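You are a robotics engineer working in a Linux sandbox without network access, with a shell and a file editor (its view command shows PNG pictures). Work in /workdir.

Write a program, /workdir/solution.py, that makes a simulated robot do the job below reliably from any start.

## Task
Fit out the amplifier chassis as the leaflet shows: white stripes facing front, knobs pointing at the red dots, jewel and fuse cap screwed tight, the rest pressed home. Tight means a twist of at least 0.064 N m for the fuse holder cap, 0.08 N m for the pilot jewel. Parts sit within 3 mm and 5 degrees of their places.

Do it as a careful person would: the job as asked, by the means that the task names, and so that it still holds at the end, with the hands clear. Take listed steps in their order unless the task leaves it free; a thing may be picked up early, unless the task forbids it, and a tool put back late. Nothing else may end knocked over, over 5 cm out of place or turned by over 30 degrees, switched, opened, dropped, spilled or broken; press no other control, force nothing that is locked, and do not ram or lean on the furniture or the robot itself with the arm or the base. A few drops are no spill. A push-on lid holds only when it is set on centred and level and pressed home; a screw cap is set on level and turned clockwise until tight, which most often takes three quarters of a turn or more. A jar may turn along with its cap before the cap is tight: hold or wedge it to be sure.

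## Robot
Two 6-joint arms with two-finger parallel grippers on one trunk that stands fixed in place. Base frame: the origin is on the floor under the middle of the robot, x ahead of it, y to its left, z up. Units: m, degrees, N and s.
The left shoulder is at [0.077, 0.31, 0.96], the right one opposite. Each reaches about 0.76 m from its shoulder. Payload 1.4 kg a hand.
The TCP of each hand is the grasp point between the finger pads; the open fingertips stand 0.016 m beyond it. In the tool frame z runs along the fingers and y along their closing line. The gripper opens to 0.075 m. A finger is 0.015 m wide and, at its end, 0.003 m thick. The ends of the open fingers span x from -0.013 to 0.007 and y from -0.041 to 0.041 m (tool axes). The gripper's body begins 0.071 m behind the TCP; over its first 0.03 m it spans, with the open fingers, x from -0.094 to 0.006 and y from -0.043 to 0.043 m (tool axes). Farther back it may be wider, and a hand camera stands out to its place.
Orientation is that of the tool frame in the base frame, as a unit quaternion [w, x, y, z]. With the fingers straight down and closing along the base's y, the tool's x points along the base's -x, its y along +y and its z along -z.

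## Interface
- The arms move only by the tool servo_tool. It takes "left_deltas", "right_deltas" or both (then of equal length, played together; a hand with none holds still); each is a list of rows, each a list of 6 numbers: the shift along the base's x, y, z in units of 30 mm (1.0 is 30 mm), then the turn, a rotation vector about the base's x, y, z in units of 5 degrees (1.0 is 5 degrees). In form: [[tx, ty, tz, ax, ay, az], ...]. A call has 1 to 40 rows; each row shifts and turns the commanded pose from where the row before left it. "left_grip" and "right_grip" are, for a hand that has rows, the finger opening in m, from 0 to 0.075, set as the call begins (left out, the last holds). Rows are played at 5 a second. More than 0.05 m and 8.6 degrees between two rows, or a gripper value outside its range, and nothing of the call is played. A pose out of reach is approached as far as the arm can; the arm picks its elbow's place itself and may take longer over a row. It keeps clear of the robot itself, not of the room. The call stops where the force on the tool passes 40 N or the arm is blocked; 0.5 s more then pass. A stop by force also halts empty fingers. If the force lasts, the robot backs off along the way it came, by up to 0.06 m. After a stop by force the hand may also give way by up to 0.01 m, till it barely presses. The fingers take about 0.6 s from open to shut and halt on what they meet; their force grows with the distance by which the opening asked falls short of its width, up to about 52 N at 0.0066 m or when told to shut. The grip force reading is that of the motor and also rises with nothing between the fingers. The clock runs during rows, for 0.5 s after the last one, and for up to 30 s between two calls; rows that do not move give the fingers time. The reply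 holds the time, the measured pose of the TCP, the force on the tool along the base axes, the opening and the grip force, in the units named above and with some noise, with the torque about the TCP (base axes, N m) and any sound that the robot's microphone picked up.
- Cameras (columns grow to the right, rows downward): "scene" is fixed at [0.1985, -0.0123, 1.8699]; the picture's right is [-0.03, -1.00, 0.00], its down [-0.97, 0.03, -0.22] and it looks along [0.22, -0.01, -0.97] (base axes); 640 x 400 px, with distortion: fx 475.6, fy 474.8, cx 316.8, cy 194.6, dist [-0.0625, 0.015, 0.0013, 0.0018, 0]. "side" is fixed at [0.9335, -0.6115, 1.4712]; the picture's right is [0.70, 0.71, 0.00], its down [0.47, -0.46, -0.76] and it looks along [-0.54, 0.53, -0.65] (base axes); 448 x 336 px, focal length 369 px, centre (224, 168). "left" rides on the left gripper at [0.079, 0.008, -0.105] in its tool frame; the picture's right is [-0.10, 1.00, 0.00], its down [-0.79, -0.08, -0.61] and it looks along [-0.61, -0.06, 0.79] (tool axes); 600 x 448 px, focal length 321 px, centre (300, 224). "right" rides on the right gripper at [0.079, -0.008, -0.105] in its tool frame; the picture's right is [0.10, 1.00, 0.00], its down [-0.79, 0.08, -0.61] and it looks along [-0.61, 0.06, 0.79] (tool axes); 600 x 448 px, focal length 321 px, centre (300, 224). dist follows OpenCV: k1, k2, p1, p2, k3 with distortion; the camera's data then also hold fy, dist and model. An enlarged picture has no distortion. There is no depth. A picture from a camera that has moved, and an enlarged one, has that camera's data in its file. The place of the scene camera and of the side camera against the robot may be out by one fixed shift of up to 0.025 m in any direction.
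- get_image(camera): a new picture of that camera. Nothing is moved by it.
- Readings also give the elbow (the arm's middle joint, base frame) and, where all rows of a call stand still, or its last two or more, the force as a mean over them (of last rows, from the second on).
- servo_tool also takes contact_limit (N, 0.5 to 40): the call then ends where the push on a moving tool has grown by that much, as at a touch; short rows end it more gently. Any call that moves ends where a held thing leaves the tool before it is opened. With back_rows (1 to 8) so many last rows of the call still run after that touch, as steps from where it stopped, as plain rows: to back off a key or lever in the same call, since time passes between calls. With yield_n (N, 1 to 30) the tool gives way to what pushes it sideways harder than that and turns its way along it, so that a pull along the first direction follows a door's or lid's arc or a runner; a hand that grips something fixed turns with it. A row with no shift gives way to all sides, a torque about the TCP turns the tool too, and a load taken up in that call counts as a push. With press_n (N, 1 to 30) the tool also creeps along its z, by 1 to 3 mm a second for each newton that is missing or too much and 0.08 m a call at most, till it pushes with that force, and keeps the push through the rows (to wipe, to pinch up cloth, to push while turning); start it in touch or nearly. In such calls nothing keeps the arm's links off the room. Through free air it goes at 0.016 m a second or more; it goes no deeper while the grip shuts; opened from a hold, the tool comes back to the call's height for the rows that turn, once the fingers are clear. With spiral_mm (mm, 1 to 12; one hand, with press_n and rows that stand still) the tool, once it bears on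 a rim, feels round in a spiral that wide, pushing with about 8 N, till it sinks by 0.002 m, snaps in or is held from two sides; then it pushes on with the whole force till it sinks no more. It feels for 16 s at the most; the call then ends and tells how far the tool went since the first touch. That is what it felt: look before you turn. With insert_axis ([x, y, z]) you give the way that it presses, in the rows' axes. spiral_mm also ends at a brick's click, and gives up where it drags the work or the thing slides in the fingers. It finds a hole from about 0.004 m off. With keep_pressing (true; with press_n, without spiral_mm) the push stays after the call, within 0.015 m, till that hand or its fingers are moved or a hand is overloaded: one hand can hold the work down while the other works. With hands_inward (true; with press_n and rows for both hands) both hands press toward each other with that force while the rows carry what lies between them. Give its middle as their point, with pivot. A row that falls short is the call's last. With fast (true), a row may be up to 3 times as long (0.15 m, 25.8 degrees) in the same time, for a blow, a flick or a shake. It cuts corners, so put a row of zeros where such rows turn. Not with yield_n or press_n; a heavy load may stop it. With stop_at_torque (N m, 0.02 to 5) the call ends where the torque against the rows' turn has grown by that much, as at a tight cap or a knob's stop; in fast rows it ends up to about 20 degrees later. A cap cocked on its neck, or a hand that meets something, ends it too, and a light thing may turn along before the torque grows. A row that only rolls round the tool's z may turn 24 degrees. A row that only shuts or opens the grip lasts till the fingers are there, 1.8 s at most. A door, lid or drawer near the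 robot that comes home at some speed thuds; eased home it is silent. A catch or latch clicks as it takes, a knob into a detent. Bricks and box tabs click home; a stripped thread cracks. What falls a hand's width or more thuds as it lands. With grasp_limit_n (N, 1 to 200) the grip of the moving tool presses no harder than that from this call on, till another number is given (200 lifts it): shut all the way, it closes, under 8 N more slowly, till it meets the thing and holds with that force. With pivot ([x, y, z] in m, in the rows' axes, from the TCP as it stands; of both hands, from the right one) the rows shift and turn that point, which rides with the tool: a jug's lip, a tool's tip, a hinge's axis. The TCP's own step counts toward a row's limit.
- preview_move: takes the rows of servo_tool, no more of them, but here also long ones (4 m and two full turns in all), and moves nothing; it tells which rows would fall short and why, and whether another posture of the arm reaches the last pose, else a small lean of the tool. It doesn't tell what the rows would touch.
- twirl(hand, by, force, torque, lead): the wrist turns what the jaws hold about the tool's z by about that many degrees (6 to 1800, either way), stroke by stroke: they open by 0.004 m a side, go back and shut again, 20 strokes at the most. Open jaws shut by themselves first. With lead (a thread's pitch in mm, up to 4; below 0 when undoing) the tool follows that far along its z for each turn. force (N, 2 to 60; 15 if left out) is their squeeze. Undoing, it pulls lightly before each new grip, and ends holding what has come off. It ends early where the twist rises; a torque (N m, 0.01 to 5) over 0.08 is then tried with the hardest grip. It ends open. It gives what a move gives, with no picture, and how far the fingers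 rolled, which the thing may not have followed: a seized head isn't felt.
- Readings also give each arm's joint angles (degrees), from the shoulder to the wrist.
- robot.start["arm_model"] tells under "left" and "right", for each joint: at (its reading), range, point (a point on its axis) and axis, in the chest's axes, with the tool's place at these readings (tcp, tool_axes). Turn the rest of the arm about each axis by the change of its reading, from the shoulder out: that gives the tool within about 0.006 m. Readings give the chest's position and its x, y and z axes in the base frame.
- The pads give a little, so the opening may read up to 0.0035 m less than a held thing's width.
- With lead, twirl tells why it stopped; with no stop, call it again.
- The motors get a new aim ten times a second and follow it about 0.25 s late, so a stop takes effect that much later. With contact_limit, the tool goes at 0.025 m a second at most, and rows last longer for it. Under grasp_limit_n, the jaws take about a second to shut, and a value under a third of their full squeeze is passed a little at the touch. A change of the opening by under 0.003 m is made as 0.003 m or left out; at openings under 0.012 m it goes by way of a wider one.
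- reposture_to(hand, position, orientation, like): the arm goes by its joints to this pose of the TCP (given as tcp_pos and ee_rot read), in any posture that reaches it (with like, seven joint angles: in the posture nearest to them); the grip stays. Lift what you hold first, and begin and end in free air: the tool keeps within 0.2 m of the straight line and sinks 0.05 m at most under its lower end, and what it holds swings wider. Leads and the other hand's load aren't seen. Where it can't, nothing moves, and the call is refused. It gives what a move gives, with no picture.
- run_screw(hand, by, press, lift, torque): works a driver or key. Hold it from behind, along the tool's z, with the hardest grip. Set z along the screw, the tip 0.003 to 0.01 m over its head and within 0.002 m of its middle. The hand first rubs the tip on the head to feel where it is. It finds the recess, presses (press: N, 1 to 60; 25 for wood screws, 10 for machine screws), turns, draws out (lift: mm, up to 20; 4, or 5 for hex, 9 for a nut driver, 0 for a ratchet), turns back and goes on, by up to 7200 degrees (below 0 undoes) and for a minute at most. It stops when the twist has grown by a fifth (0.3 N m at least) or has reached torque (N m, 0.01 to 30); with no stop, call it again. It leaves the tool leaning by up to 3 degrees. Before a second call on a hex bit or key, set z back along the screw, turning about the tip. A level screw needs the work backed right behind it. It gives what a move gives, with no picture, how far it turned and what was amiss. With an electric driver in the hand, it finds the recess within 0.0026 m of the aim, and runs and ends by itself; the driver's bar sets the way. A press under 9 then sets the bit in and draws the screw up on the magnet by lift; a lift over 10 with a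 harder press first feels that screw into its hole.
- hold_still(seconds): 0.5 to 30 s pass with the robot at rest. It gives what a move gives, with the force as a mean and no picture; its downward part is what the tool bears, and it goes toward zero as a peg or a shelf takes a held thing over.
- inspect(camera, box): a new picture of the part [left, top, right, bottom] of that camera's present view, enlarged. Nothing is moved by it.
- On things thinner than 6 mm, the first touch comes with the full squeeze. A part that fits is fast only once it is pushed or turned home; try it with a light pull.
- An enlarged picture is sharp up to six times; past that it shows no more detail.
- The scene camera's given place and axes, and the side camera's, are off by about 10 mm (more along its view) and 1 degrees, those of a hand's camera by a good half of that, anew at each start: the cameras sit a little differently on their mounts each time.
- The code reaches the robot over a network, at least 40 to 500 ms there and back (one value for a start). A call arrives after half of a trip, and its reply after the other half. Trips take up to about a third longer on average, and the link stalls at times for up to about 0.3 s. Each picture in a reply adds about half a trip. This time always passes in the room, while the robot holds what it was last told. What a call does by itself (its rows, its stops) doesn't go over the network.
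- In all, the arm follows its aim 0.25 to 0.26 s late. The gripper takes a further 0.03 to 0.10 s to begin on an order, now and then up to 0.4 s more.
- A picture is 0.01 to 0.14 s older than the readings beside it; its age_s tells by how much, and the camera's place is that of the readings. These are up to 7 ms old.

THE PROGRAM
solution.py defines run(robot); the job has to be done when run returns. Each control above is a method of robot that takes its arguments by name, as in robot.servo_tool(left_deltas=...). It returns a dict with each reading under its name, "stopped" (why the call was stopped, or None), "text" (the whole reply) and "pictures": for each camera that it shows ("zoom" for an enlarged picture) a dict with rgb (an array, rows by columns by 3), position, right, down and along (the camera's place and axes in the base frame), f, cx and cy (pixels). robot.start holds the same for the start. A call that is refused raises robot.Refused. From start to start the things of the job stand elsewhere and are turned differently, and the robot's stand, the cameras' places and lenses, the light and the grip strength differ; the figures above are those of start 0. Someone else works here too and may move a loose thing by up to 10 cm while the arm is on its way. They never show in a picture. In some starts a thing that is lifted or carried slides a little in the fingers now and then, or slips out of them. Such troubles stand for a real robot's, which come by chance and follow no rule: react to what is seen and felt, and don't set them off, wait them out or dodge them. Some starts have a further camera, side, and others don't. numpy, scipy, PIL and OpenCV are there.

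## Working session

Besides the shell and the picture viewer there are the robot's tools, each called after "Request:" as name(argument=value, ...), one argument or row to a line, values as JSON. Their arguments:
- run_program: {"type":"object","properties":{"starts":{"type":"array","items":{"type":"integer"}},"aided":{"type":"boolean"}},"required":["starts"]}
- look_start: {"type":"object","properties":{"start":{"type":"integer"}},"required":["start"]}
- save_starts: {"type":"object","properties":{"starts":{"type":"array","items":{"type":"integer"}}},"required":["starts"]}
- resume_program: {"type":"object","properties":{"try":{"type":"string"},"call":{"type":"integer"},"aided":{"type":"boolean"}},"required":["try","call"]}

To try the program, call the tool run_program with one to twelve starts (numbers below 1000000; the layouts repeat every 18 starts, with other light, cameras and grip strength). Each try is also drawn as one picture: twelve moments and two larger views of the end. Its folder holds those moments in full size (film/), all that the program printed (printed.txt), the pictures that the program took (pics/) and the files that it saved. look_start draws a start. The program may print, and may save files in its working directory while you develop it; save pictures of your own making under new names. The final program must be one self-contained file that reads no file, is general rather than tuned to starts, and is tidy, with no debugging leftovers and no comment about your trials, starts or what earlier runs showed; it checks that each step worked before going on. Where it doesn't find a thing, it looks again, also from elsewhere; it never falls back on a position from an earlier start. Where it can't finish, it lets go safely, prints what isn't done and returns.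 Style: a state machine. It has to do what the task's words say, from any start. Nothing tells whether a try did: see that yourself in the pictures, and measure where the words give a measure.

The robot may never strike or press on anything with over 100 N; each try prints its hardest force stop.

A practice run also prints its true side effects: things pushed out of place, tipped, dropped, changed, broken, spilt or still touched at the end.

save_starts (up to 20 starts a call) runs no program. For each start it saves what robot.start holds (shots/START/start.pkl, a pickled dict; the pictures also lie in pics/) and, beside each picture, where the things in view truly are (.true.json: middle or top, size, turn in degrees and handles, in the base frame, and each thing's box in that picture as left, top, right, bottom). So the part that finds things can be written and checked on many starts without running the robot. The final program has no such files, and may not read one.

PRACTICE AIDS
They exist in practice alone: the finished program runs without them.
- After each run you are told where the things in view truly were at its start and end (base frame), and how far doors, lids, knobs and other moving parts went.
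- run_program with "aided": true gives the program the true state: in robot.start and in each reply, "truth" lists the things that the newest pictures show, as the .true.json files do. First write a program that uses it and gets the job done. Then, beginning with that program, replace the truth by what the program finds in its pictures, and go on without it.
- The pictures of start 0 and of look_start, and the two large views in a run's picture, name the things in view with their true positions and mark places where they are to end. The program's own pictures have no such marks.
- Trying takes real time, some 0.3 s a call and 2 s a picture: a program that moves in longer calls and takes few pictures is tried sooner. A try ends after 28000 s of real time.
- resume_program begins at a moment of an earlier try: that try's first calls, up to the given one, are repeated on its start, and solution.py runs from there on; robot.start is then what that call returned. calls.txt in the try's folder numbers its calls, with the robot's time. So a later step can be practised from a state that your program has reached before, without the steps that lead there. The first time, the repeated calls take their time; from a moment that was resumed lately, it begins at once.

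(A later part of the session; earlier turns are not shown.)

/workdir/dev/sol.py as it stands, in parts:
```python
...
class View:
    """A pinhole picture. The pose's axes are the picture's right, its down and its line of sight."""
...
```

```bash
cd /workdir && cat src/00_head.py src/10_kin.py src/20_view.py
```

```text
"""Fit out the amplifier chassis in the order of the leaflet.

All poses are 4 x 4 matrices in the frame of the chassis: origin in the middle of its top plate,
x to the back, y to the left, z up. The lettering on the plate ties every camera, and through the
hand cameras both arms, to that frame. Lengths are in metres and angles in radians.
"""
import base64
import zlib
from dataclasses import dataclass, field

import cv2
import numpy as np
from scipy.optimize import least_squares

MM = 1e-3
DEG = np.pi / 180
UP = np.array([0.0, 0.0, 1.0])
SIDES = {"left": 1, "right": -1}


class Trouble(Exception):
    """A step did not work out; the state machine looks again and goes on from what it sees."""


def trace(*args):  #DEV
    pass  #DEV


# ---------------------------------------------------------------------------------------------
# Rigid motions
# ---------------------------------------------------------------------------------------------

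def unit(v):
    return v / np.maximum(np.linalg.norm(v, axis=-1, keepdims=True), 1e-12)


def wrap(angle):
    return (angle + np.pi) % (2 * np.pi) - np.pi


def rotation(vector):
    return cv2.Rodrigues(np.array(vector, float))[0]


def rotation_vector(matrix):
    skew = np.array([matrix[2, 1] - matrix[1, 2], matrix[0, 2] - matrix[2, 0], matrix[1, 0] - matrix[0, 1]]) / 2
    sine = np.linalg.norm(skew)
    return skew * np.arctan2(sine, (np.trace(matrix[:3, :3]) - 1) / 2) / max(sine, 1e-12)


def frame(axes=np.eye(3), origin=(0, 0, 0)):
    """Pose(s) from axes (as columns) and origin."""
    axes, origin = np.asarray(axes, float), np.asarray(origin, float)
    pose = np.zeros(np.broadcast_shapes(axes.shape[:-2], origin.shape[:-1]) + (4, 4))
    pose[..., :3, :3], pose[..., :3, 3], pose[..., 3, 3] = axes, origin, 1
    return pose


def turn(axis, angle):
    """Pose(s) of a turn about the axis with that index."""
    angle = np.asarray(angle, float)
    pose = np.tile(np.eye(4), angle.shape + (1, 1))
    i, j = (axis + 1) % 3, (axis + 2) % 3
    pose[..., i, i] = pose[..., j, j] = np.cos(angle)
    pose[..., j, i], pose[..., i, j] = np.sin(angle), -np.sin(angle)
    return pose


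def shift(x=0.0, y=0.0, z=0.0):
    return frame(origin=np.stack(np.broadcast_arrays(x, y, z), -1))


def nudge(six):
    """Pose from a shift and a rotation vector."""
    return frame(rotation(six[3:]), six[:3])


def invert(pose):
    axes = np.swapaxes(pose[..., :3, :3], -1, -2)
    return frame(axes, -(axes @ pose[..., :3, 3:])[..., 0])


def carry(pose, points):
    """Points given in the frame of the pose(s), in the outer frame."""
    points = np.asarray(points, float)
    moved = points @ np.swapaxes(pose[..., :3, :3], -1, -2)
    return moved + (pose[..., :3, 3] if points.ndim == 1 else pose[..., None, :3, 3])


def gap(start, end):
    """Shift and rotation vector, both in the outer axes, that lead from one pose to another."""
    return np.r_[end[:3, 3] - start[:3, 3], rotation_vector(end[:3, :3] @ start[:3, :3].T)]


def advance(pose, six):
    """The pose after a shift and a turn about its own origin, both in the outer axes."""
    return frame(rotation(six[3:]) @ pose[:3, :3], pose[:3, 3] + six[:3])


def heading(pose):
    return np.arctan2(pose[..., 1, 0], pose[..., 0, 0])


# ---------------------------------------------------------------------------------------------
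# Kinematics of one arm, from the point where its first axis is level with the shoulder
# ---------------------------------------------------------------------------------------------

SHOULDER, UPPER_ARM, WRIST, PALM, TCP_OFFSET = 0.02, 0.264, 0.074, 0.1663, 0.044
FOREARM, FOREARM_CRANK = np.hypot(0.245, 0.06), np.arctan2(0.06, 0.245)
# Joints: swivel, shoulder, elbow (0 = stretched), wrist pitch, wrist yaw, roll.
JOINT_LOW = np.array([-110, -40, 0, -88, -88, -118]) * DEG
JOINT_HIGH = np.array([110, 118, 161, 88, 88, 118]) * DEG


def link_frames(q):
    """Frames of the six links and of the tool for joint angles q."""
    swivel = turn(2, q[..., 0])
    upper = swivel @ shift(x=SHOULDER) @ turn(1, q[..., 1])
    fore = upper @ shift(z=UPPER_ARM) @ turn(1, q[..., 2])
    pitch = fore @ shift(z=FOREARM) @ turn(1, q[..., 3] + FOREARM_CRANK)
    yaw = pitch @ shift(z=WRIST) @ turn(0, -q[..., 4])
    roll = yaw @ turn(2, q[..., 5])
    return swivel, upper, fore, pitch, yaw, roll, roll @ shift(TCP_OFFSET, 0, PALM)


def forward(q):
    return link_frames(q)[-1]


def inverse(tool):
    """Joint angles (elbow up) for tool poses; the elbow angle is below 0 where they are too far."""
    x, z = tool[..., :3, 0], tool[..., :3, 2]
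    centre = tool[..., :3, 3] - PALM * z - TCP_OFFSET * x
    swivel = np.arctan2(centre[..., 1], centre[..., 0])
    out = np.stack([np.cos(swivel), np.sin(swivel), 0 * swivel], -1)
    dip = np.arctan2(-z[..., 2], (z * out).sum(-1))
    yaw = np.arcsin(np.clip(out[..., 0] * z[..., 1] - out[..., 1] * z[..., 0], -1, 1))
    reach = np.hypot(centre[..., 0], centre[..., 1]) - WRIST * np.cos(dip) - SHOULDER
    height = centre[..., 2] + WRIST * np.sin(dip)
    cosine = (reach ** 2 + height ** 2 - UPPER_ARM ** 2 - FOREARM ** 2) / (2 * UPPER_ARM * FOREARM)
    elbow = np.where(cosine > 1, 1 - cosine, np.arccos(np.clip(cosine, -1, 1)))
    shoulder = np.arctan2(reach, height) - np.arctan2(FOREARM * np.sin(elbow), UPPER_ARM + FOREARM * np.cos(elbow))
    pitch = wrap(dip + np.pi / 2 - shoulder - elbow - FOREARM_CRANK)
    level = -out * np.sin(dip)[..., None] - UP * np.cos(dip)[..., None]
    roll = np.arctan2((np.cross(level, x) * z).sum(-1), (level * x).sum(-1))
    return np.stack([swivel, shoulder, elbow, pitch, yaw, roll], -1)


def joint_room(q):
    """The least angle between the joints and their limits; a nearly stretched elbow counts as one."""
    room = np.minimum(q - JOINT_LOW, JOINT_HIGH - q)
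    room[..., 2] = np.minimum((q[..., 2] - 8 * DEG) / 2, room[..., 2])
    room[..., 4] -= 8 * DEG
    return room.min(-1)


def gravity_torques(q):
    """Rough torque of the links' weight on each joint, in N m."""
    links = link_frames(q)
    weights = [(1, 13.0, (0, 0, 0.13)), (2, 10.0, (0, 0, 0.125)), (3, 4.4, (0, 0, 0.037)),
               (4, 4.0, (0, 0, 0.02)), (5, 6.4, (0.004, 0, 0.07))]
    axes = [links[0][..., :3, 2], *[link[..., :3, 1] for link in links[1:4]], -links[4][..., :3, 0], links[5][..., :3, 2]]
    torques = np.zeros(q.shape)
    for link, weight, centre in weights:
        at = carry(links[link], centre)
        for joint in range(1, link + 1):
            lever = at - links[joint][..., :3, 3]
            torques[..., joint] += weight * (lever[..., 0] * axes[joint][..., 1] - lever[..., 1] * axes[joint][..., 0])
    return torques


class ArmModel:
    """How the true arm differs from its readings, fitted to sightings of the chassis.

    The 30 numbers: the arm's base, the joints' zeros, the camera's mount, the joints' give under
    the arm's weight and their play under it.
    """
    MEAN = np.r_[np.zeros(18), np.array([0, .07, 0, .3, .25, 0, 0, 0, 0, .04, .07, .14]) * DEG]
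    SPREAD = np.r_[.04, .04, .03, np.array([1.2, 1.2, 2.5, 1.2, 1, 1, 1.5, 2, 2]) * DEG, .003, .003, .005,
                   np.array([.5, .5, .5, .001, .03, .05, .15, .2, .001, .001, .001, .001, .03, .04, .05]) * DEG]
    BACKLASH = np.array([.095, 0, 0, 0, .03, .02]) * DEG

    def __init__(self, base, mount):
        self.nominal_base, self.nominal_mount = base, mount
        self.values = self.MEAN.copy()
        self.sightings = []

    @property
    def base(self):
        return self.nominal_base @ nudge(self.values[:6])

    @property
    def mount(self):
        return self.nominal_mount @ nudge(self.values[12:18])

    def joint_error(self, torques):
        return self.values[6:12] + self.values[18:24] * torques + self.values[24:] * np.tanh(torques / .05)

    def tool(self, q, lag=0.0):
        """True tool pose at the motor angles q, the links lagging by `lag` within their backlash."""
        return self.base @ forward(q - lag + self.joint_error(gravity_torques(q)))

    def motor_angles(self, tool, exact=True):
        q = inverse(invert(self.base) @ tool)
        return q - (self.joint_error(gravity_torques(q)) if exact else self.values[6:12])

    def learn(self, q, lag, camera, covariance):
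        """Takes in a true pose of the hand camera, with its covariance in the camera's own axes."""
        noise = np.diag(np.r_[[.3 * MM] * 3, [.05 * DEG] * 3] ** 2)
        weight = np.linalg.cholesky(np.linalg.inv(covariance + noise)).T
        self.sightings.append((q - lag, gravity_torques(q), invert(camera), weight))
        angles, torques, seen, weights = map(np.array, zip(*self.sightings[:16], *self.sightings[16:][-50:]))

        def misfit(scaled):
            self.values = self.MEAN + scaled * self.SPREAD
            off = seen @ self.base @ forward(angles + self.joint_error(torques)) @ self.mount
            six = np.c_[off[:, :3, 3], (off[:, [2, 0, 1], [1, 2, 0]] - off[:, [1, 2, 0], [2, 0, 1]]) / 2]
            errors = (weights @ six[..., None]).ravel()
            return np.r_[errors / (1 + (errors / 3) ** 2) ** .25, scaled]

        misfit(least_squares(misfit, (self.values - self.MEAN) / self.SPREAD, max_nfev=12, ftol=1e-3).x)


# ---------------------------------------------------------------------------------------------
# Pictures, and where they were taken from
# ---------------------------------------------------------------------------------------------

@dataclass
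class View:
    """A pinhole picture. The pose's axes are the picture's right, its down and its line of sight."""
    rgb: np.ndarray
    focal: float
    centre: np.ndarray
    pose: np.ndarray

    @classmethod
    def of(cls, picture):
        axes = np.array([picture["right"], picture["down"], picture["along"]], float).T
        left, _, right = np.linalg.svd(axes)
        return cls(picture["rgb"], picture["f"], np.array([picture["cx"], picture["cy"]]) - .5,
                   frame(left @ right, picture["position"]))

    def at(self, pose):
        return View(self.rgb, self.focal, self.centre, pose)

    @property
    def size(self):
        return np.array(self.rgb.shape[1::-1])

    @property
    def eye(self):
        return self.pose[:3, 3]

    @property
    def matrix(self):
        """The 3 x 4 projection matrix."""
        lens = np.array([[self.focal, 0, self.centre[0]], [0, self.focal, self.centre[1]], [0, 0, 1]])
        return lens @ invert(self.pose)[:3]

    def depth(self, points):
        return (np.asarray(points) - self.eye) @ self.pose[:3, 2]

    def project(self, points):
        local = (np.asarray(points) - self.eye) @ self.pose[:3, :3]
        return local[..., :2] / np.maximum(local[..., 2:], 1e-3) * self.focal + self.centre

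    def shows(self, pixels, border=0):
        return ((pixels >= border) & (pixels <= self.size - 1 - border)).all(-1)

    def on_level(self, pixels, height):
        """Where the rays through these pixels meet the level plane at that height."""
        flat = (np.asarray(pixels, float) - self.centre) / self.focal
        rays = flat @ self.pose[:3, :2].T + self.pose[:3, 2]
        return self.eye + rays * (height - self.eye[2]) / rays[..., 2:]

    def homography(self, other):
        """Maps this view's pixels to those of another one that is taken from the same place."""
        return other.matrix[:, :3] @ np.linalg.inv(self.matrix[:, :3])


def top_view(eye, height, low, high, resolution):
    """An empty view from `eye` that maps a level rectangle to scale, x up and y to the left."""
    pose = frame([[0, -1, 0], [-1, 0, 0], [0, 0, -1]], eye)
    size = np.ceil((np.array(high) - low)[::-1] * resolution).astype(int)
    centre = (np.array(high) - eye[:2])[::-1] * resolution
    return View(np.zeros((size[1], size[0], 3), np.uint8), resolution * (eye[2] - height), centre, pose)


def stitch(target, tiles):
    """Fills a view from others that are taken from the same place; what none shows stays black."""
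    for tile in tiles:
        mapping, size = target.homography(tile), tuple(target.size)
        picture = cv2.warpPerspective(tile.rgb, mapping, size, flags=cv2.WARP_INVERSE_MAP | cv2.INTER_CUBIC,
                                      borderMode=cv2.BORDER_REPLICATE)
        shown = cv2.warpPerspective(np.ones(tile.rgb.shape[:2], np.uint8), mapping, size,
                                    flags=cv2.WARP_INVERSE_MAP | cv2.INTER_NEAREST) > 0
        target.rgb[shown] = np.maximum(picture[shown], 1)
    return target


# The lettering and the dial dots on the top plate: one bit a pixel, 4 pixels a millimetre.
LETTERING = """
@@LETTERING@@
"""


class Lettering:
    """Finds where a picture was taken from by the lettering on the chassis."""
    TO_PLATE = np.array([[0, -.25 * MM, 99.875 * MM], [-.25 * MM, 0, 179.875 * MM], [0, 0, 0], [0, 0, 1]])
    DOT = 28

    def __init__(self):
        bits = np.frombuffer(zlib.decompress(base64.b64decode(LETTERING)), np.uint8)
        ink = np.unpackbits(bits).reshape(800, 1440)
        self.ink = ink.astype(np.float32)
        self.patches = []
        for x, y, w, h, _ in cv2.connectedComponentsWithStats(cv2.dilate(ink, np.ones((3, 13), np.uint8)))[2][1:]:
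            if w < 40:
                self.patches.append((x + (w - self.DOT) // 2, y + (h - self.DOT) // 2, self.DOT, self.DOT))
            else:
                count = round(w / 55)
                self.patches += [(x + i * w // count, y - 4, w // count, h + 8) for i in range(count)]
        self.points = np.array([self.TO_PLATE[:3] @ [x + w / 2 - .5, y + h / 2 - .5, 1] for x, y, w, h in self.patches])

    def guesses(self, view, span, rolls, scales):
        """Poses near the view's own at which the lettering as a whole lines up, the best first."""
        shrink = min(1.0, 600 * view.depth((-.03, 0, 0)) / view.focal)
        grey = cv2.resize(view.rgb[..., 1], None, fx=shrink, fy=shrink, interpolation=cv2.INTER_AREA).astype(np.float32)
        paper = cv2.morphologyEx(grey, cv2.MORPH_CLOSE, np.ones((4, 4), np.uint8))
        ground = cv2.erode(paper, np.ones((7, 7), np.uint8))
        marks = np.minimum((paper - grey) / (paper + 30), .25) * (ground > .7 * paper) * (ground > 60)
        marks = cv2.GaussianBlur(marks, (0, 0), 1.5)
        marks -= cv2.GaussianBlur(marks, (0, 0), 6)
        focal, soft = view.focal * shrink, cv2.GaussianBlur(self.ink, (0, 0), 3)
        rim, found = int(span * focal), []
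        canvas = np.array([[shrink, 0, rim + (shrink - 1) / 2], [0, shrink, rim + (shrink - 1) / 2], [0, 0, 1]])
        for roll in rolls:
            for scale in scales:
                pose = shift(*(scale - 1) * view.eye) @ turn(2, roll) @ view.pose
                model = cv2.warpPerspective(soft, canvas @ view.at(pose).matrix @ self.TO_PLATE,
                                            (grey.shape[1] + 2 * rim, grey.shape[0] + 2 * rim))
                model = cv2.GaussianBlur(model, (0, 0), 1.2)
                score = cv2.matchTemplate(model, marks, cv2.TM_CCORR) / np.sqrt((model ** 2).sum() + 1e-6)
                for _ in range(3):
                    _, best, _, (u, v) = cv2.minMaxLoc(score)
                    cv2.circle(score, (u, v), 6, 0, -1)
                    middle = view.at(pose).project((-.03, 0, 0))
                    rays = unit(np.c_[(middle + np.array([[0, 0], [rim - u, rim - v]]) / shrink - view.centre) / view.focal, [1, 1]])
                    found.append((best, pose @ frame(rotation(np.cross(rays[1], rays[0])))))
        return [pose for _, pose in sorted(found, key=lambda item: -item[0])]

    def match(self, view, grey, radius, least):
        """Points of the plate and their pixels, sought within `radius` quarter millimetres."""
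        mapping = view.matrix @ self.TO_PLATE
        points, pixels = [], []
        for point, (x, y, w, h) in zip(self.points, self.patches):
            corners = np.array([[x, y, 1], [x + w, y, 1], [x, y + h, 1], [x + w, y + h, 1]]) @ mapping.T
            if corners[:, 2].min() < .02 or (w == self.DOT and radius > 16):
                continue
            corners = corners[:, :2] / corners[:, 2:]
            if not view.shows(corners).all():
                continue
            steps = np.array([(corners[1] - corners[0]) / w, (corners[2] - corners[0]) / h])
            blur = np.maximum(.8 * np.sqrt(np.diag(np.linalg.inv(steps @ steps.T))), .8)
            if blur.max() > (6 if w == self.DOT else 9):
                continue
            model = cv2.GaussianBlur(self.ink[y - 16:y + h + 16, x - 16:x + w + 16], (0, 0), blur[0], sigmaY=blur[1])
            window = cv2.warpPerspective(grey, mapping @ [[1, 0, x - radius], [0, 1, y - radius], [0, 0, 1.0]],
                                         (w + 2 * radius, h + 2 * radius), flags=cv2.WARP_INVERSE_MAP | cv2.INTER_CUBIC,
                                         borderMode=cv2.BORDER_REPLICATE)
            score = cv2.matchTemplate(window, -model[16:-16, 16:-16], cv2.TM_CCOEFF_NORMED)
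            _, best, _, (u, v) = cv2.minMaxLoc(score)
            if best > least and 0 < u < 2 * radius and 0 < v < 2 * radius:
                off = np.array([u + peak_offset(score[v, u - 1:u + 2]), v + peak_offset(score[v - 1:v + 2, u])]) - radius
                points.append(point)
                pixels.append(view.project(point + self.TO_PLATE[:3, :2] @ off))
        return np.array(points), np.array(pixels)

    def refine(self, view, spread, wide=True):
        """The view's true pose, its covariance in the camera's axes and the number of marks seen.

        `spread` tells how far the view's own pose may be off, as a distance and an angle.
        """
        grey = view.rgb[..., 1].astype(np.float32)
        spread, six = np.repeat(spread, 3), np.zeros(6)
        rounds = [(36, 3, .5), (20, 2, .6), (10, .7, .7), (6, .4, .8)]
        for radius, tolerance, least in rounds[0 if wide else 1:]:
            points, pixels = self.match(view.at(view.pose @ nudge(six)), grey, radius, least)
            if len(points) < 4:
                return None

            def misfit(six):
                errors = (view.at(view.pose @ nudge(six)).project(points) - pixels).ravel() / tolerance
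                return np.r_[np.sign(errors) * np.sqrt(np.log1p(errors ** 2)), six / spread]

            fit = least_squares(misfit, six, x_scale=[.2, .2, .2, 1, 1, 1], max_nfev=25, ftol=1e-4)
            six = fit.x
        agreeing = int((np.abs(fit.fun[:-6]).reshape(-1, 2).max(1) < 1.2).sum())
        if agreeing < max(4, .7 * len(points)):
            return None
        return view.pose @ nudge(six), np.linalg.inv(fit.jac.T @ fit.jac), agreeing

    def locate(self, view, span, rolls, scales, spread):
        """As refine, for a view whose pose may be off by the angle `span`."""
        for pose in self.guesses(view, span, rolls, scales)[:10]:
            found = self.refine(view.at(pose), spread)
            if found and found[2] >= 24:
                return found
        return None


def peak_offset(three):
    """Where the parabola through three scores peaks, from the middle one."""
    return .5 * (three[0] - three[2]) / min(three[0] - 2 * three[1] + three[2], -1e-9)
```

```bash
cd /workdir && cat src/50_robot.py dev/log.py dev/m_survey.py dev/build.py dev/mont.py
```

```text
# ---------------------------------------------------------------------------------------------
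# The robot: cameras and arms in the frame of the chassis
# ---------------------------------------------------------------------------------------------

class Camera:
    """Takes enlarged pictures of places. `place` turns the pose as read into the true one."""

    def __init__(self, robot, name, place):
        picture = robot.start["pictures"][name]
        self.robot, self.name, self.place = robot, name, place
        self.whole, self.distortion = View.of(picture), picture.get("dist", (0, 0))[:2]

    def outline(self):
        """The camera's whole view from where it is now, without a new picture."""
        return self.whole.at(self.place(None))

    def raw_pixels(self, points):
        view = self.outline()
        flat = np.clip((view.project(points) - view.centre) / view.focal, -1.5, 1.5)
        square = (flat ** 2).sum(-1, keepdims=True)
        return view.centre + view.focal * flat * (1 + self.distortion[0] * square + self.distortion[1] * square ** 2)

    def take(self, middle, zoom):
        half = self.whole.size / zoom / 2
        middle = np.clip(middle, half, self.whole.size - half)
        box = [round(float(edge), 2) for edge in (*(middle - half), *(middle + half))]
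        view = View.of(self.robot.inspect(camera=self.name, box=box)["pictures"]["zoom"])
        return view.at(self.place(view.pose))

    def shoot(self, points, most=6.0):
        """One picture of these points, as large as it can be."""
        pixels = np.clip(self.raw_pixels(points), 0, self.whole.size)
        low, high = pixels.min(0), pixels.max(0)
        return self.take((low + high) / 2, np.clip((self.whole.size / (high - low + 6)).min(), 1.05, most))

    def map(self, height, low, high, resolution):
        """A top view of a level rectangle, pieced together from as many pictures as it takes."""
        view = self.outline()
        grid = np.stack(np.meshgrid(*np.linspace(low, high, 40).T, height), -1).reshape(-1, 3)
        zoom = np.clip(resolution * np.median(view.depth(grid)) / view.focal, 1.05, 6)
        pixels = self.raw_pixels(grid)
        pixels, step = pixels[view.shows(pixels)], .9 * view.size / zoom
        tiles = []
        if len(pixels):
            count = np.ceil((np.ptp(pixels, axis=0) + 1) / step)
            corner = (pixels.min(0) + pixels.max(0) - count * step) / 2
            tiles = [self.take(corner + (cell + .5) * step, zoom) for cell in np.unique((pixels - corner) // step, axis=0)]
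        return stitch(top_view(tiles[0].eye if tiles else view.eye, height, low, high, resolution), tiles)


class FixedCamera(Camera):
    """A camera in the room."""

    def __init__(self, robot, name, base):
        super().__init__(robot, name, lambda _: self.pose)
        self.pose = base @ self.whole.pose


class Arm:
    """One arm with its gripper and its camera, moved and read in true poses."""
    ROW = np.array([.03] * 3 + [5 * DEG] * 3)
    OPEN = .075

    def __init__(self, robot, side, base):
        self.robot, self.side = robot, side
        self.origin = shift(.06, .3 * SIDES[side], .96)
        self.camera = Camera(robot, side, self.camera_pose)
        self.q, self.lag, self.opening = None, np.zeros(6), self.OPEN
        self.aim = self.read(robot.start)
        self.model = ArmModel(base @ self.origin, invert(self.aim) @ self.camera.whole.pose)

    def read(self, reply):
        w, *axis = reply[self.side + "_ee_rot"]
        angle = 2 * np.arctan2(np.linalg.norm(axis), w)
        reading = frame(rotation(unit(np.array(axis)) * angle), reply[self.side + "_tcp_pos"])
        self.width, self.force = reply[self.side + "_grip_width"], np.array(reply[self.side + "_ft_force"])
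        self.track(reading)
        return reading

    def track(self, reading):
        q = inverse(invert(self.origin) @ reading)
        if self.q is not None:
            self.lag = np.clip(self.lag + q - self.q, -ArmModel.BACKLASH, ArmModel.BACKLASH)
        self.q, self.reading = q, reading

    def camera_pose(self, read):
        if read is not None:
            self.track(read @ invert(self.model.nominal_mount))
        return self.tool @ self.model.mount

    @property
    def tool(self):
        return self.model.tool(self.q, self.lag)

    def call(self, control, **arguments):
        reply = getattr(self.robot, control)(**arguments)
        reading = self.read(reply)
        if reply["stopped"] or control != "servo_tool" or "press_n" in arguments:
            self.aim = reading
        return reply

    def play(self, steps, grip=None, **options):
        """Plays steps of the aim, given in the robot's axes; tells why they were cut short, if so."""
        if grip is not None:
            self.opening = options[self.side + "_grip"] = float(np.clip(grip, 0, self.OPEN))
        for first in range(0, len(steps), 40):
            rows = np.array(steps[first:first + 40])
            for row in rows:
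                self.aim = advance(self.aim, row)
            self.reply = self.call("servo_tool", **{self.side + "_deltas": (rows / self.ROW).tolist()}, **options)
            if self.reply["stopped"]:
                return self.reply["stopped"]
        return None

    def steps_through(self, angles, start=None):
        """Steps of the aim through these motor angles."""
        aims = [self.aim if start is None else start, *(self.origin @ forward(np.asarray(angles)))]
        steps = []
        for before, after in zip(aims, aims[1:]):
            step = gap(before, after)
            count = int(max(np.linalg.norm(step[:3]) / .048, np.linalg.norm(step[3:]) / (8.4 * DEG))) + 1
            steps += [step / count] * count
        return steps

    def follow(self, waypoints, pace=1.0, **options):
        """Moves through motor angles along straight lines between them, easing in and out."""
        angles = np.array([self.q, *waypoints])
        fine = np.concatenate([np.linspace(a, b, 12, endpoint=False) for a, b in zip(angles, angles[1:])] + [angles[-1:]])
        tools = forward(fine)
        lengths = [max(np.linalg.norm(step[:3]) / .036, np.linalg.norm(step[3:]) / (7 * DEG), 1e-6)
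                   for step in map(gap, tools, tools[1:])]
        along = np.r_[0, np.cumsum(lengths)]
        speeds = np.ones(int(along[-1] / pace) + 2)
        speeds[[0, -1]] = .5
        stations = np.cumsum(speeds) / speeds.sum() * along[-1]
        rows = np.stack([np.interp(stations, along, joint) for joint in fine.T], -1)
        return self.play(self.steps_through(rows), **options)

    def grip(self, opening, rows=1, **options):
        return self.play([np.zeros(6)] * rows, opening, **options)

    def sight(self, lettering, view, spread=(.004, .015), wide=False):
        """Corrects the arm's model by the lettering in a picture that its camera has just taken."""
        found = lettering.refine(view, spread, wide)
        if found and found[2] >= 10:
            self.model.learn(self.q, self.lag, *found[:2])
        return found


import pickle, time, os
np.set_printoptions(precision=4,suppress=True,linewidth=170)
_T=open('trace.txt','w')
def trace(*a):
    print(*a,file=_T,flush=True)
class Logged:
    def __init__(s,r): s._r=r; s.start=r.start; s.Refused=r.Refused; s.n=0; s.t=0; s.truth=None
    def __getattr__(s,name):
        def f(**k):
            r=getattr(s._r,name)(**k); s.n+=1; s.t=r.get('t',s.t); s.truth=r.get('truth',s.truth); return r
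        return f
def keep(name,obj):
    def enc(o):
        if isinstance(o,View): return dict(png=cv2.imencode('.png',o.rgb)[1],focal=o.focal,centre=o.centre,pose=o.pose)
        if isinstance(o,dict): return {k:enc(v) for k,v in o.items()}
        if isinstance(o,(list,tuple)): return [enc(v) for v in o]
        return o
    pickle.dump(enc(obj),open(name+'.pkl','wb'))
def aimed(yaw,pitch,roll=0): return turn(2,yaw)@turn(1,np.pi-pitch)@turn(2,roll)
def register(cam,L):
    v=cam.map(0,(-.17,-.36),(.17,.36),1200)
    f=L.locate(v,.2,np.radians(np.arange(-12,13,3)),[1],(.03,.03))
    if not f: return None
    cam.pose=f[0]@invert(v.pose)@cam.pose
    for res in (2400,):
        v=cam.map(0,(-.1,-.17),(.05,.17),res); f=L.refine(v,(.05,.05),False)
        cam.pose=f[0]@invert(v.pose)@cam.pose
    trace(cam.name,f[2],np.sqrt(np.diag(f[1])))
    return v
def run(robot):
    robot=Logged(robot); base=shift(-.59,-.05,-.8); L=Lettering()
    arms=[Arm(robot,s,base) for s in SIDES]
    for a in arms: a.follow([np.radians([85*SIDES[a.side],-5,75,60,0,0])])
    out={}
    for n in('scene','side'):
        if n not in robot.start['pictures']: continue
        cam=FixedCamera(robot,n,base); v=register(cam,L)
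        if v is None: print(n,'not registered'); continue
        B=cam.pose@invert(cam.whole.pose); o=B[:2,3]
        out[n]=dict(plate=v,base=B,table=cam.map(-.046,o+(.27,-.64),o+(.80,.68),1600))
    out['truth']=robot.truth
    keep('survey',out)
"""build.py [main.py] : concatenates src/ (+ dev logging unless 'final') into solution.py and dev/sol.py"""
import sys,glob,base64,zlib,textwrap,re,numpy as np
def source():
    s=''.join(open(f).read() for f in sorted(glob.glob('/workdir/src/*.py')))
    ink=np.load('/workdir/dev/ink_b.npy')>.45
    b=base64.b64encode(zlib.compress(np.packbits(ink).tobytes(),9)).decode()
    s=s.replace('@@LETTERING@@','\n'.join(textwrap.wrap(b,116)))
    for m in set(re.findall(r'@@(\w+)@@',s)): s=s.replace(f'@@{m}@@',open(f'/workdir/dev/{m}.txt').read().strip())
    return s
if __name__=='__main__':
    s=source(); open('/workdir/dev/sol.py','w').write(s)
    if sys.argv[1:]==['final']:
        s=''.join(l for l in s.splitlines(True) if '#DEV' not in l)
        s=re.sub(r'\n{4,}','\n\n\n',s); open('/workdir/solution.py','w').write(s.rstrip()+'\n')
    elif sys.argv[1:]:
        for f in sys.argv[1:]: s+='\n'+open('/workdir/dev/'+f).read()
        open('/workdir/solution.py','w').write(s)
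    print(len(s.splitlines()),'lines')
import sys,cv2,glob,numpy as np
def mont(ims,cols,w=None,out='/workdir/dev/v/a.png',labels=None):
    w=w or ims[0].shape[1]
    o=[]
    for i,im in enumerate(ims):
        im=cv2.resize(im,(w,int(im.shape[0]*w/im.shape[1])),interpolation=cv2.INTER_AREA if im.shape[1]>w else cv2.INTER_CUBIC)
        if im.ndim==2: im=cv2.cvtColor(im,cv2.COLOR_GRAY2BGR)
        if labels: cv2.putText(im,str(labels[i]),(4,16),0,0.5,(0,255,255),1,cv2.LINE_AA)
        o.append(im)
    h=max(i.shape[0] for i in o); o=[np.pad(i,((0,h-i.shape[0]),(0,0),(0,0))) for i in o]
    while len(o)%cols: o.append(np.zeros_like(o[0]))
    cv2.imwrite(out,np.vstack([np.hstack(o[i:i+cols]) for i in range(0,len(o),cols)]))
if __name__=='__main__':
    d=glob.glob(f'/workdir/runs/{sys.argv[1]}*')[0]; cols=int(sys.argv[2]); w=int(sys.argv[3])
    fs=[sorted(glob.glob(f'{d}/pics/{int(n):03d}_*.png'))[0] for n in sys.argv[4:]]
    mont([cv2.imread(f)[::-1,::-1].copy() for f in fs],cols,w,labels=[f.split('/')[-1][:-4] for f in fs])
```

```bash
cd /workdir && cat runs/006_start0/trace.txt runs/006_start11/trace.txt && cat > dev/ld.py <<'E'
import sys,pickle,glob,cv2,numpy as np
sys.path.insert(0,'/workdir/dev')
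from sol import *
from mont import mont
np.set_printoptions(precision=4,suppress=True,linewidth=170)
def dec(o):
    if isinstance(o,dict) and 'png' in o: return View(cv2.imdecode(o['png'],1),o['focal'],o['centre'],o['pose'])
    if isinstance(o,dict): return {k:dec(v) for k,v in o.items()}
    if isinstance(o,(list,tuple)): return [dec(v) for v in o]
    return o
def load(p): return dec(pickle.load(open(glob.glob(p)[0],'rb')))
def bgr(v): return (v.rgb if isinstance(v,View) else v)[...,::-1].copy()
E
python3 -c "
from dev.ld import *
s=load('runs/006_start0/survey.pkl')
print(s['scene']['table'].size, s['scene']['base'], s['side']['base'])
for t in s['truth']: print(t)
cv2.imwrite('dev/v/a.png',bgr(s['scene']['table']))
cv2.imwrite('dev/v/b.png',bgr(s['side']['table']))
"
```

```text
scene 64 [0.0022 0.0019 0.0008 0.0018 0.0019 0.0006]
side 59 [0.0004 0.0008 0.0009 0.0008 0.0007 0.0005]
scene 64 [0.002  0.002  0.001  0.0019 0.0019 0.0005]
side 62 [0.0006 0.0009 0.0009 0.001  0.0008 0.0004]
[2112  848] [[ 1.      0.0031 -0.006  -0.5748]
 [-0.0031  1.      0.0051 -0.0457]
 [ 0.006  -0.0051  1.     -0.7901]
 [ 0.      0.      0.      1.    ]] [[ 1.     -0.008   0.006  -0.5937]
 [ 0.0079  1.      0.0053 -0.056 ]
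 [-0.006  -0.0052  1.     -0.7843]
 [ 0.      0.      0.      1.    ]]
{'name': 'mains fuse', 'centre': [0.463, -0.195, 0.761], 'size': [0.006, 0.006, 0.032], 'yaw': -90.0, 'tilt': 0, 'foot_top_z': [0.745, 0.777]}
{'name': 'rectifier tube', 'centre': [0.415, 0.473, 0.758], 'size': [0.037, 0.037, 0.109], 'yaw': -171.0, 'tilt': 90, 'foot_top_z': [0.74, 0.777]}
{'name': 'power tube', 'centre': [0.681, 0.33, 0.755], 'size': [0.032, 0.032, 0.089], 'yaw': -14.0, 'tilt': 92, 'foot_top_z': [0.734, 0.776]}
{'name': 'power tube', 'centre': [0.503, 0.31, 0.791], 'size': [0.032, 0.032, 0.089], 'yaw': -90.0, 'tilt': 0, 'foot_top_z': [0.746, 0.835]}
{'name': 'preamp tube', 'centre': [0.413, 0.415, 0.779], 'size': [0.021, 0.021, 0.057], 'yaw': -90.0, 'tilt': 0, 'foot_top_z': [0.751, 0.808]}
{'name': 'preamp tube', 'centre': [0.339, 0.452, 0.75], 'size': [0.021, 0.021, 0.057], 'yaw': 62.0, 'tilt': 90, 'foot_top_z': [0.74, 0.761]}
{'name': 'preamp tube', 'centre': [0.636, 0.457, 0.75], 'size': [0.021, 0.021, 0.057], 'yaw': 100.0, 'tilt': 90, 'foot_top_z': [0.74, 0.761]}
{'name': 'tube shield', 'centre': [0.597, -0.23, 0.77], 'size': [0.027, 0.027, 0.062], 'yaw': -65.0, 'tilt': 90, 'foot_top_z': [0.751, 0.789]}
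{'name': 'tube shield', 'centre': [0.695, -0.286, 0.754], 'size': [0.027, 0.027, 0.062], 'yaw': 127.0, 'tilt': 90, 'foot_top_z': [0.734, 0.773]}
{'name': 'tube shield', 'centre': [0.472, -0.409, 0.754], 'size': [0.027, 0.027, 0.062], 'yaw': 22.0, 'tilt': 90, 'foot_top_z': [0.734, 0.773]}
{'name': 'can capacitor', 'centre': [0.503, 0.4, 0.786], 'size': [0.035, 0.035, 0.08], 'yaw': -90.0, 'tilt': 0, 'foot_top_z': [0.746, 0.826]}
{'name': 'pilot bulb', 'centre': [0.463, -0.275, 0.76], 'size': [0.012, 0.012, 0.026], 'yaw': -90.0, 'tilt': 0, 'foot_top_z': [0.747, 0.773]}
{'name': 'fuse holder cap', 'centre': [0.388, -0.233, 0.766], 'size': [0.019, 0.019, 0.02], 'yaw': 76.0, 'tilt': 0, 'foot_top_z': [0.756, 0.776]}
{'name': 'pilot jewel', 'centre': [0.403, -0.3, 0.772], 'size': [0.024, 0.024, 0.032], 'yaw': -90.0, 'tilt': 0, 'foot_top_z': [0.756, 0.788]}
{'name': 'pointer knob', 'centre': [0.525, -0.195, 0.765], 'size': [0.021, 0.033, 0.018], 'yaw': -90.0, 'tilt': 0, 'foot_top_z': [0.756, 0.774]}
{'name': 'pointer knob', 'centre': [0.525, -0.255, 0.765], 'size': [0.021, 0.033, 0.018], 'yaw': -90.0, 'tilt': 0, 'foot_top_z': [0.756, 0.774]}
```

View /workdir/dev/v/a.png

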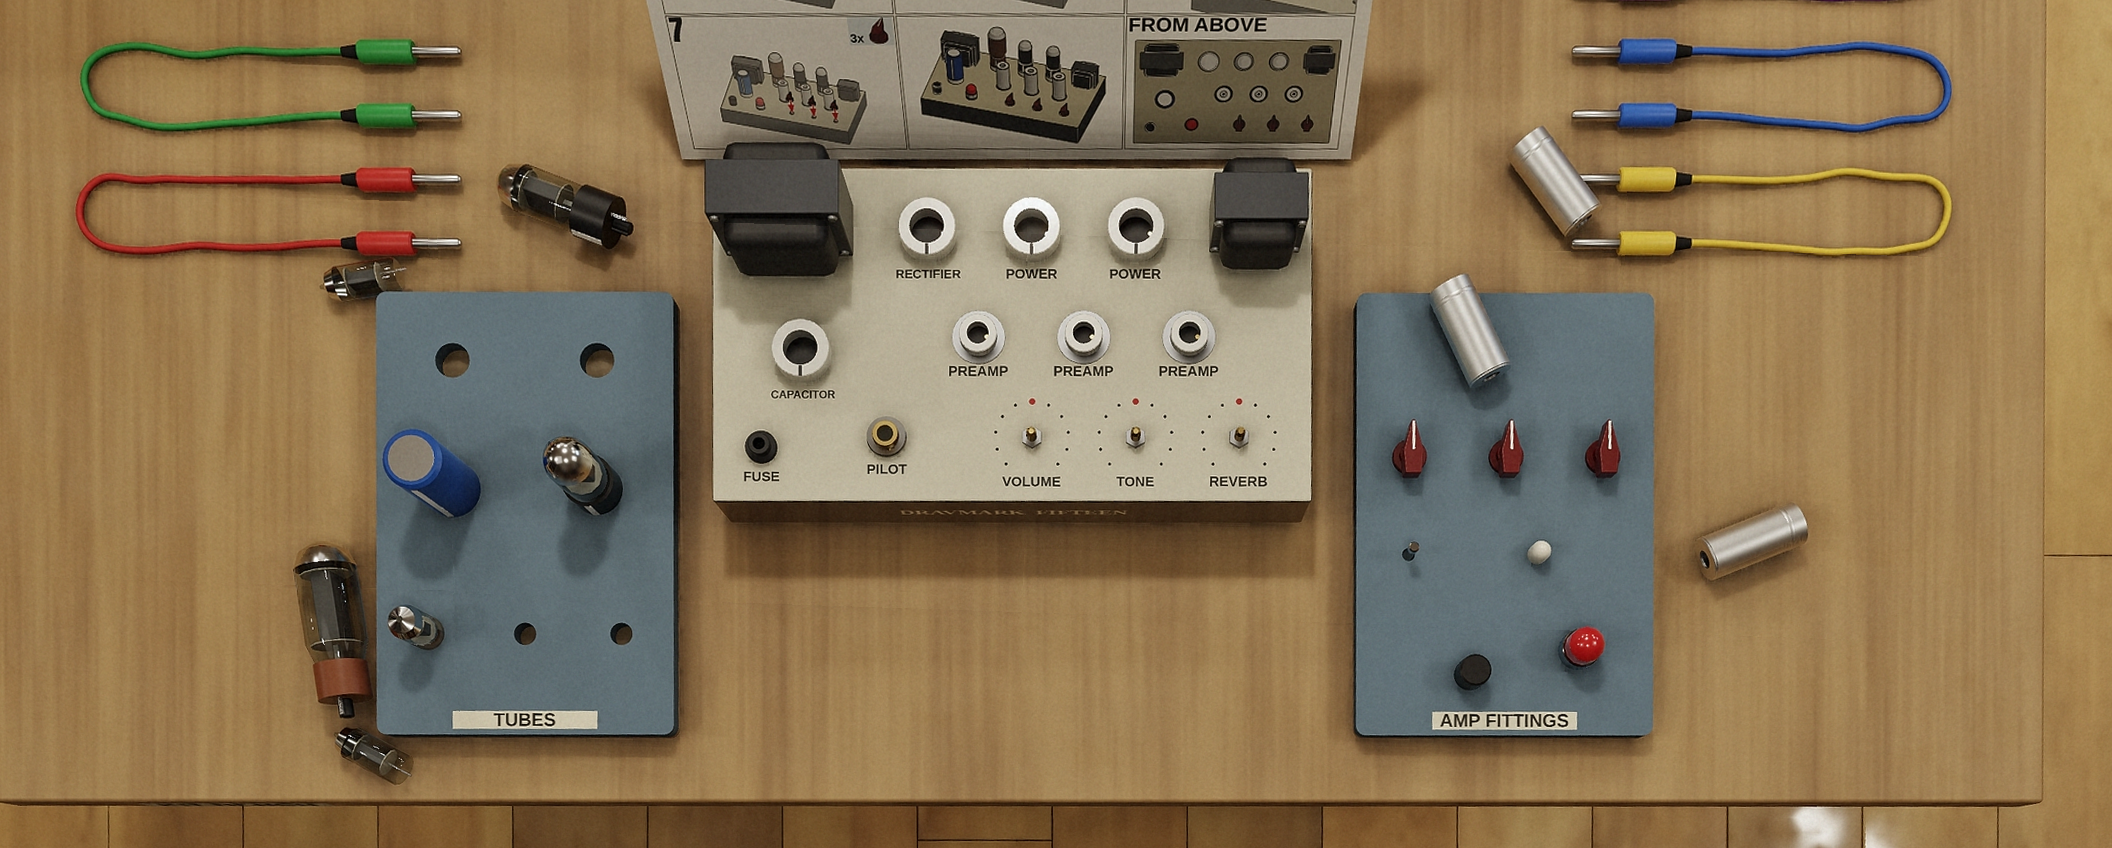

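View /workdir/dev/v/b.png

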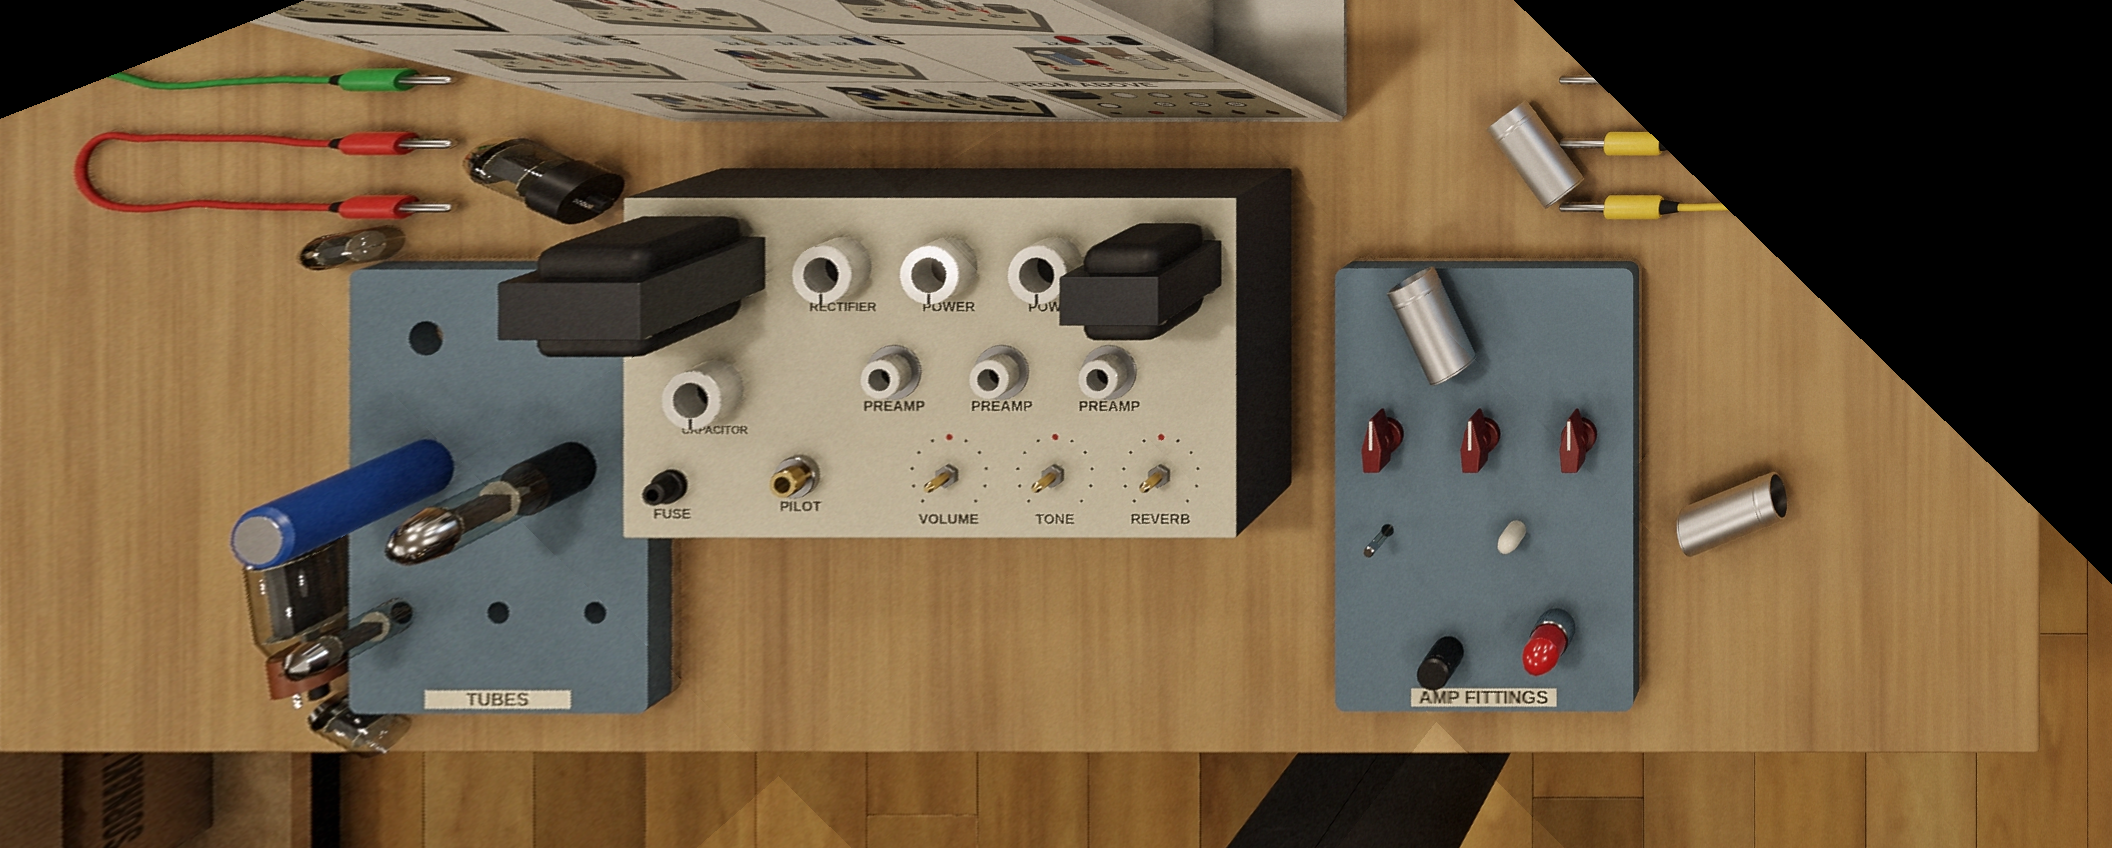

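```bash
cd /workdir && ls runs/006_start0 runs/006_start0/pics | head -80; tail -5 runs/006_start0/calls.txt; du -sh runs/*; df -h . | tail -1
```

```text
runs/006_start0:
calls.txt
film
film.png
pics
printed.txt
solution.py
survey.pkl
trace.txt

runs/006_start0/pics:
000_left.json
000_left.png
000_right.json
000_right.png
000_scene.json
000_scene.png
000_side.json
000_side.png
004_zoom.json
004_zoom.png
005_zoom.json
005_zoom.png
006_zoom.json
006_zoom.png
007_zoom.json
007_zoom.png
008_zoom.json
008_zoom.png
009_zoom.json
009_zoom.png
010_zoom.json
010_zoom.png
011_zoom.json
011_zoom.png
012_zoom.json
012_zoom.png
013_zoom.json
013_zoom.png
014_zoom.json
014_zoom.png
015_zoom.json
015_zoom.png
016_zoom.json
016_zoom.png
017_zoom.json
017_zoom.png
018_zoom.json
018_zoom.png
019_zoom.json
019_zoom.png
020_zoom.json
020_zoom.png
021_zoom.json
021_zoom.png
022_zoom.json
022_zoom.png
023_zoom.json
023_zoom.png
024_zoom.json
024_zoom.png
025_zoom.json
025_zoom.png
026_zoom.json
026_zoom.png
027_zoom.json
027_zoom.png
028_zoom.json
028_zoom.png
029_zoom.json
029_zoom.png
030_zoom.json
030_zoom.png
031_zoom.json
031_zoom.png
032_zoom.json
032_zoom.png
033_zoom.json
033_zoom.png
034_zoom.json
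45 11.6 s inspect
46 11.7 s inspect
47 11.7 s inspect
48 11.8 s inspect
49 11.9 s inspect
38M	runs/003_start0
131M	runs/004_start0
137M	runs/004_start4
32M	runs/005_start0
25M	runs/006_start0
27M	runs/006_start11
/dev/vda        252G  2.0G   80G   3% /
```

```bash
cd /workdir && rm -rf runs/003_start0/pics runs/004_start4/pics && cat dev/cal2.py | head -45; python3 - <<'E'
import pickle
s=pickle.load(open('/workdir/shots/0/start.pkl','rb'))
print(s.keys()); print(s['text'][:600] if 'text' in s else '')
E
head -c 1500 runs/006_start0/printed.txt
```

```text
import sys; sys.path.insert(0,'/workdir/dev')
from cal0 import *
NAMES=dict(off=(6,.03),mr=(3,.01),mt=(3,.004),k=(6,.005),play=(6,.003),dirn=(6,.003),br=(3,.01),bt=(3,.004),len=(4,.002),gain=(6,.01),s1=(6,.003),c1=(6,.003),tilt=(12,.003))
IDX={};k=0
for n,(m,s) in NAMES.items(): IDX[n]=slice(k,k+m); k+=m
NP=k; SG_=np.concatenate([[s]*m for m,s in NAMES.values()])
def jac(d):
    O,A,tau=d['F']; R=Rc(d['c']); tip=d['c']['position']+R.T@[0,0,.13]; J=np.zeros((6,NP))
    Jq=np.r_[np.cross(A,tip-O).T,A.T]; q=np.radians(d['q'][[0,1,3,4,5,6]]-[0,20,90,40,90,0])
    for n,v in dict(off=1,k=tau,play=np.tanh(tau/.05),dirn=d['dq'],gain=q,s1=np.sin(2*q),c1=np.cos(2*q)).items(): J[:,IDX[n]]=Jq*v
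    J[:,IDX['mr']]=np.r_[np.cross(-R,tip-d['c']['position']).T,-R.T]; J[:3,IDX['mt']]=R.T
    J[:,IDX['br']]=np.r_[np.cross(np.eye(3),tip-O[0]).T,np.eye(3)]; J[:3,IDX['bt']]=np.eye(3)
    u=lambda v:v/np.linalg.norm(v)
    J[:3,IDX['len']]=np.array([u(O[2]-O[1]),u(O[3]-O[2]),u(O[4]-O[3]),A[1]]).T
    T=[]
    for j,(o,v) in enumerate(((O[1],np.array([0,0,1.])),(O[2],u(O[2]-O[1])),(O[3],u(O[3]-O[2])),(O[4],u(O[4]-O[3])),(O[4],A[5]),(O[4],A[4]))):
        for a in (v,u(np.cross(v,A[min(j+1,5)] if j!=4 else A[4])+1e-9)): T.append(np.r_[np.cross(a,tip-o),a])
    J[:,IDX['tilt']]=np.array(T).T
    return J
def fit2(D,names,x0,ch0,fixch=False):
    Js=[jac(d) for d in D]; b=[];M=[]
    for d,J in zip(D,Js):
        xx=x0[:36] if d['h']=='left' else x0[36:72]
        R,C=predict(d,xx,ch0,[0,0,0,0]); Z=rv([0,0,ch0[3]]); t=np.array([0,0,.13])
        e=np.r_[Z@(d['C']+d['R'].T@t-C-R.T@t),Z@vr(d['R'].T@R)]
        row=np.zeros((6,2*NP+4)); o=0 if d['h']=='left' else NP; row[:,o:o+NP]=J; row[:3,-4:-1]=-np.eye(3); row[:,-1]=-np.r_[np.cross([0,0,1],Z@(C+R.T@t)),0,0,1]
        w=np.array([1/.0002]*3+[1/np.radians(.04)]*3); M.append(row*w[:,None]); b.append(e*w)
    M=np.vstack(M); b=np.concatenate(b); sig=np.zeros(NP)+1e-9
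    for n in names: sig[IDX[n]]=SG_[IDX[n]]
    sig=np.r_[sig,sig,[1e-9 if fixch else .05]*4]; x=sig*np.linalg.solve((M*sig).T@(M*sig)+np.eye(len(sig)),(M*sig).T@b)
    e=(b-M@x).reshape(-1,6)*[.2,.2,.2,.04,.04,.04]
    for o,oo in((0,0),(NP,36)): x[o:o+12]+=x0[oo:oo+12]
    return x,e
if __name__=='__main__':
  for run in sys.argv[1:]:
    D=prep(run); x0,e=fit(D,[0,0,0,0]); print(run)
    base=['off','mr','mt','k','dirn','play']
    for ex in ([],['br'],['bt'],['len'],['gain'],['tilt'],['br','bt'],['br','bt','len'],['br','bt','gain'],['br','bt','tilt'],['br','bt','len','gain','tilt','s1','c1']):
        x,e=fit2(D,base+ex,x0,x0[72:]); print(ex,np.sqrt((e**2).mean(0)).round(3),x[-4:]+x0[72:])
    for o in(0,NP):
        for n in NAMES: print('  ',n,(x[o:][IDX[n]]*(1e3 if n in('mt','bt','len') else 57.3)).round(2),end=';')
        print()
dict_keys(['stopped', 'text', 't', 'left_tcp_pos', 'left_ee_rot', 'left_ft_force', 'left_wrist_torque', 'left_grip_width', 'left_gripper_force', 'left_joint angles', 'left_elbow', 'right_tcp_pos', 'right_ee_rot', 'right_ft_force', 'right_wrist_torque', 'right_grip_width', 'right_gripper_force', 'right_joint angles', 'right_elbow', 'chest position', 'chest axes', 'pictures', 'arm_model'])
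t: 0.0
left_tcp_pos: [0.2707, 0.4476, 0.9894]
left_ee_rot: [0.0, -0.001, 1.0, 0.006]
left_ft_force: [-0.3, -0.1, -0.2]
left_wrist_torque: [0.03, 0.02, 0.03]
left_grip_width: 0.075
left_gripper_force: 0.0
left_joint angles: [-29.8, 4.5, 0.0, 97.8, 77.3, 90.6, -29.7]
left_elbow: [0.095, 0.3198, 1.2232]
right_tcp_pos: [0.25, -0.4762, 1.0138]
right_ee_rot: [-0.001, 0.0, 1.0, -0.007]
right_ft_force: [-0.8, -0.2, 0.2]
right_wrist_torque: [-0.01, -0.01, -0.03]
right_grip_width: 0.075
right_gripper_force: 0.1
right_joint angles: [-36.5, 4.6, 0.0, 92.1, 82.9, 90.7, -36.5]
right_elbow: [0.0929, -0.3252,
```

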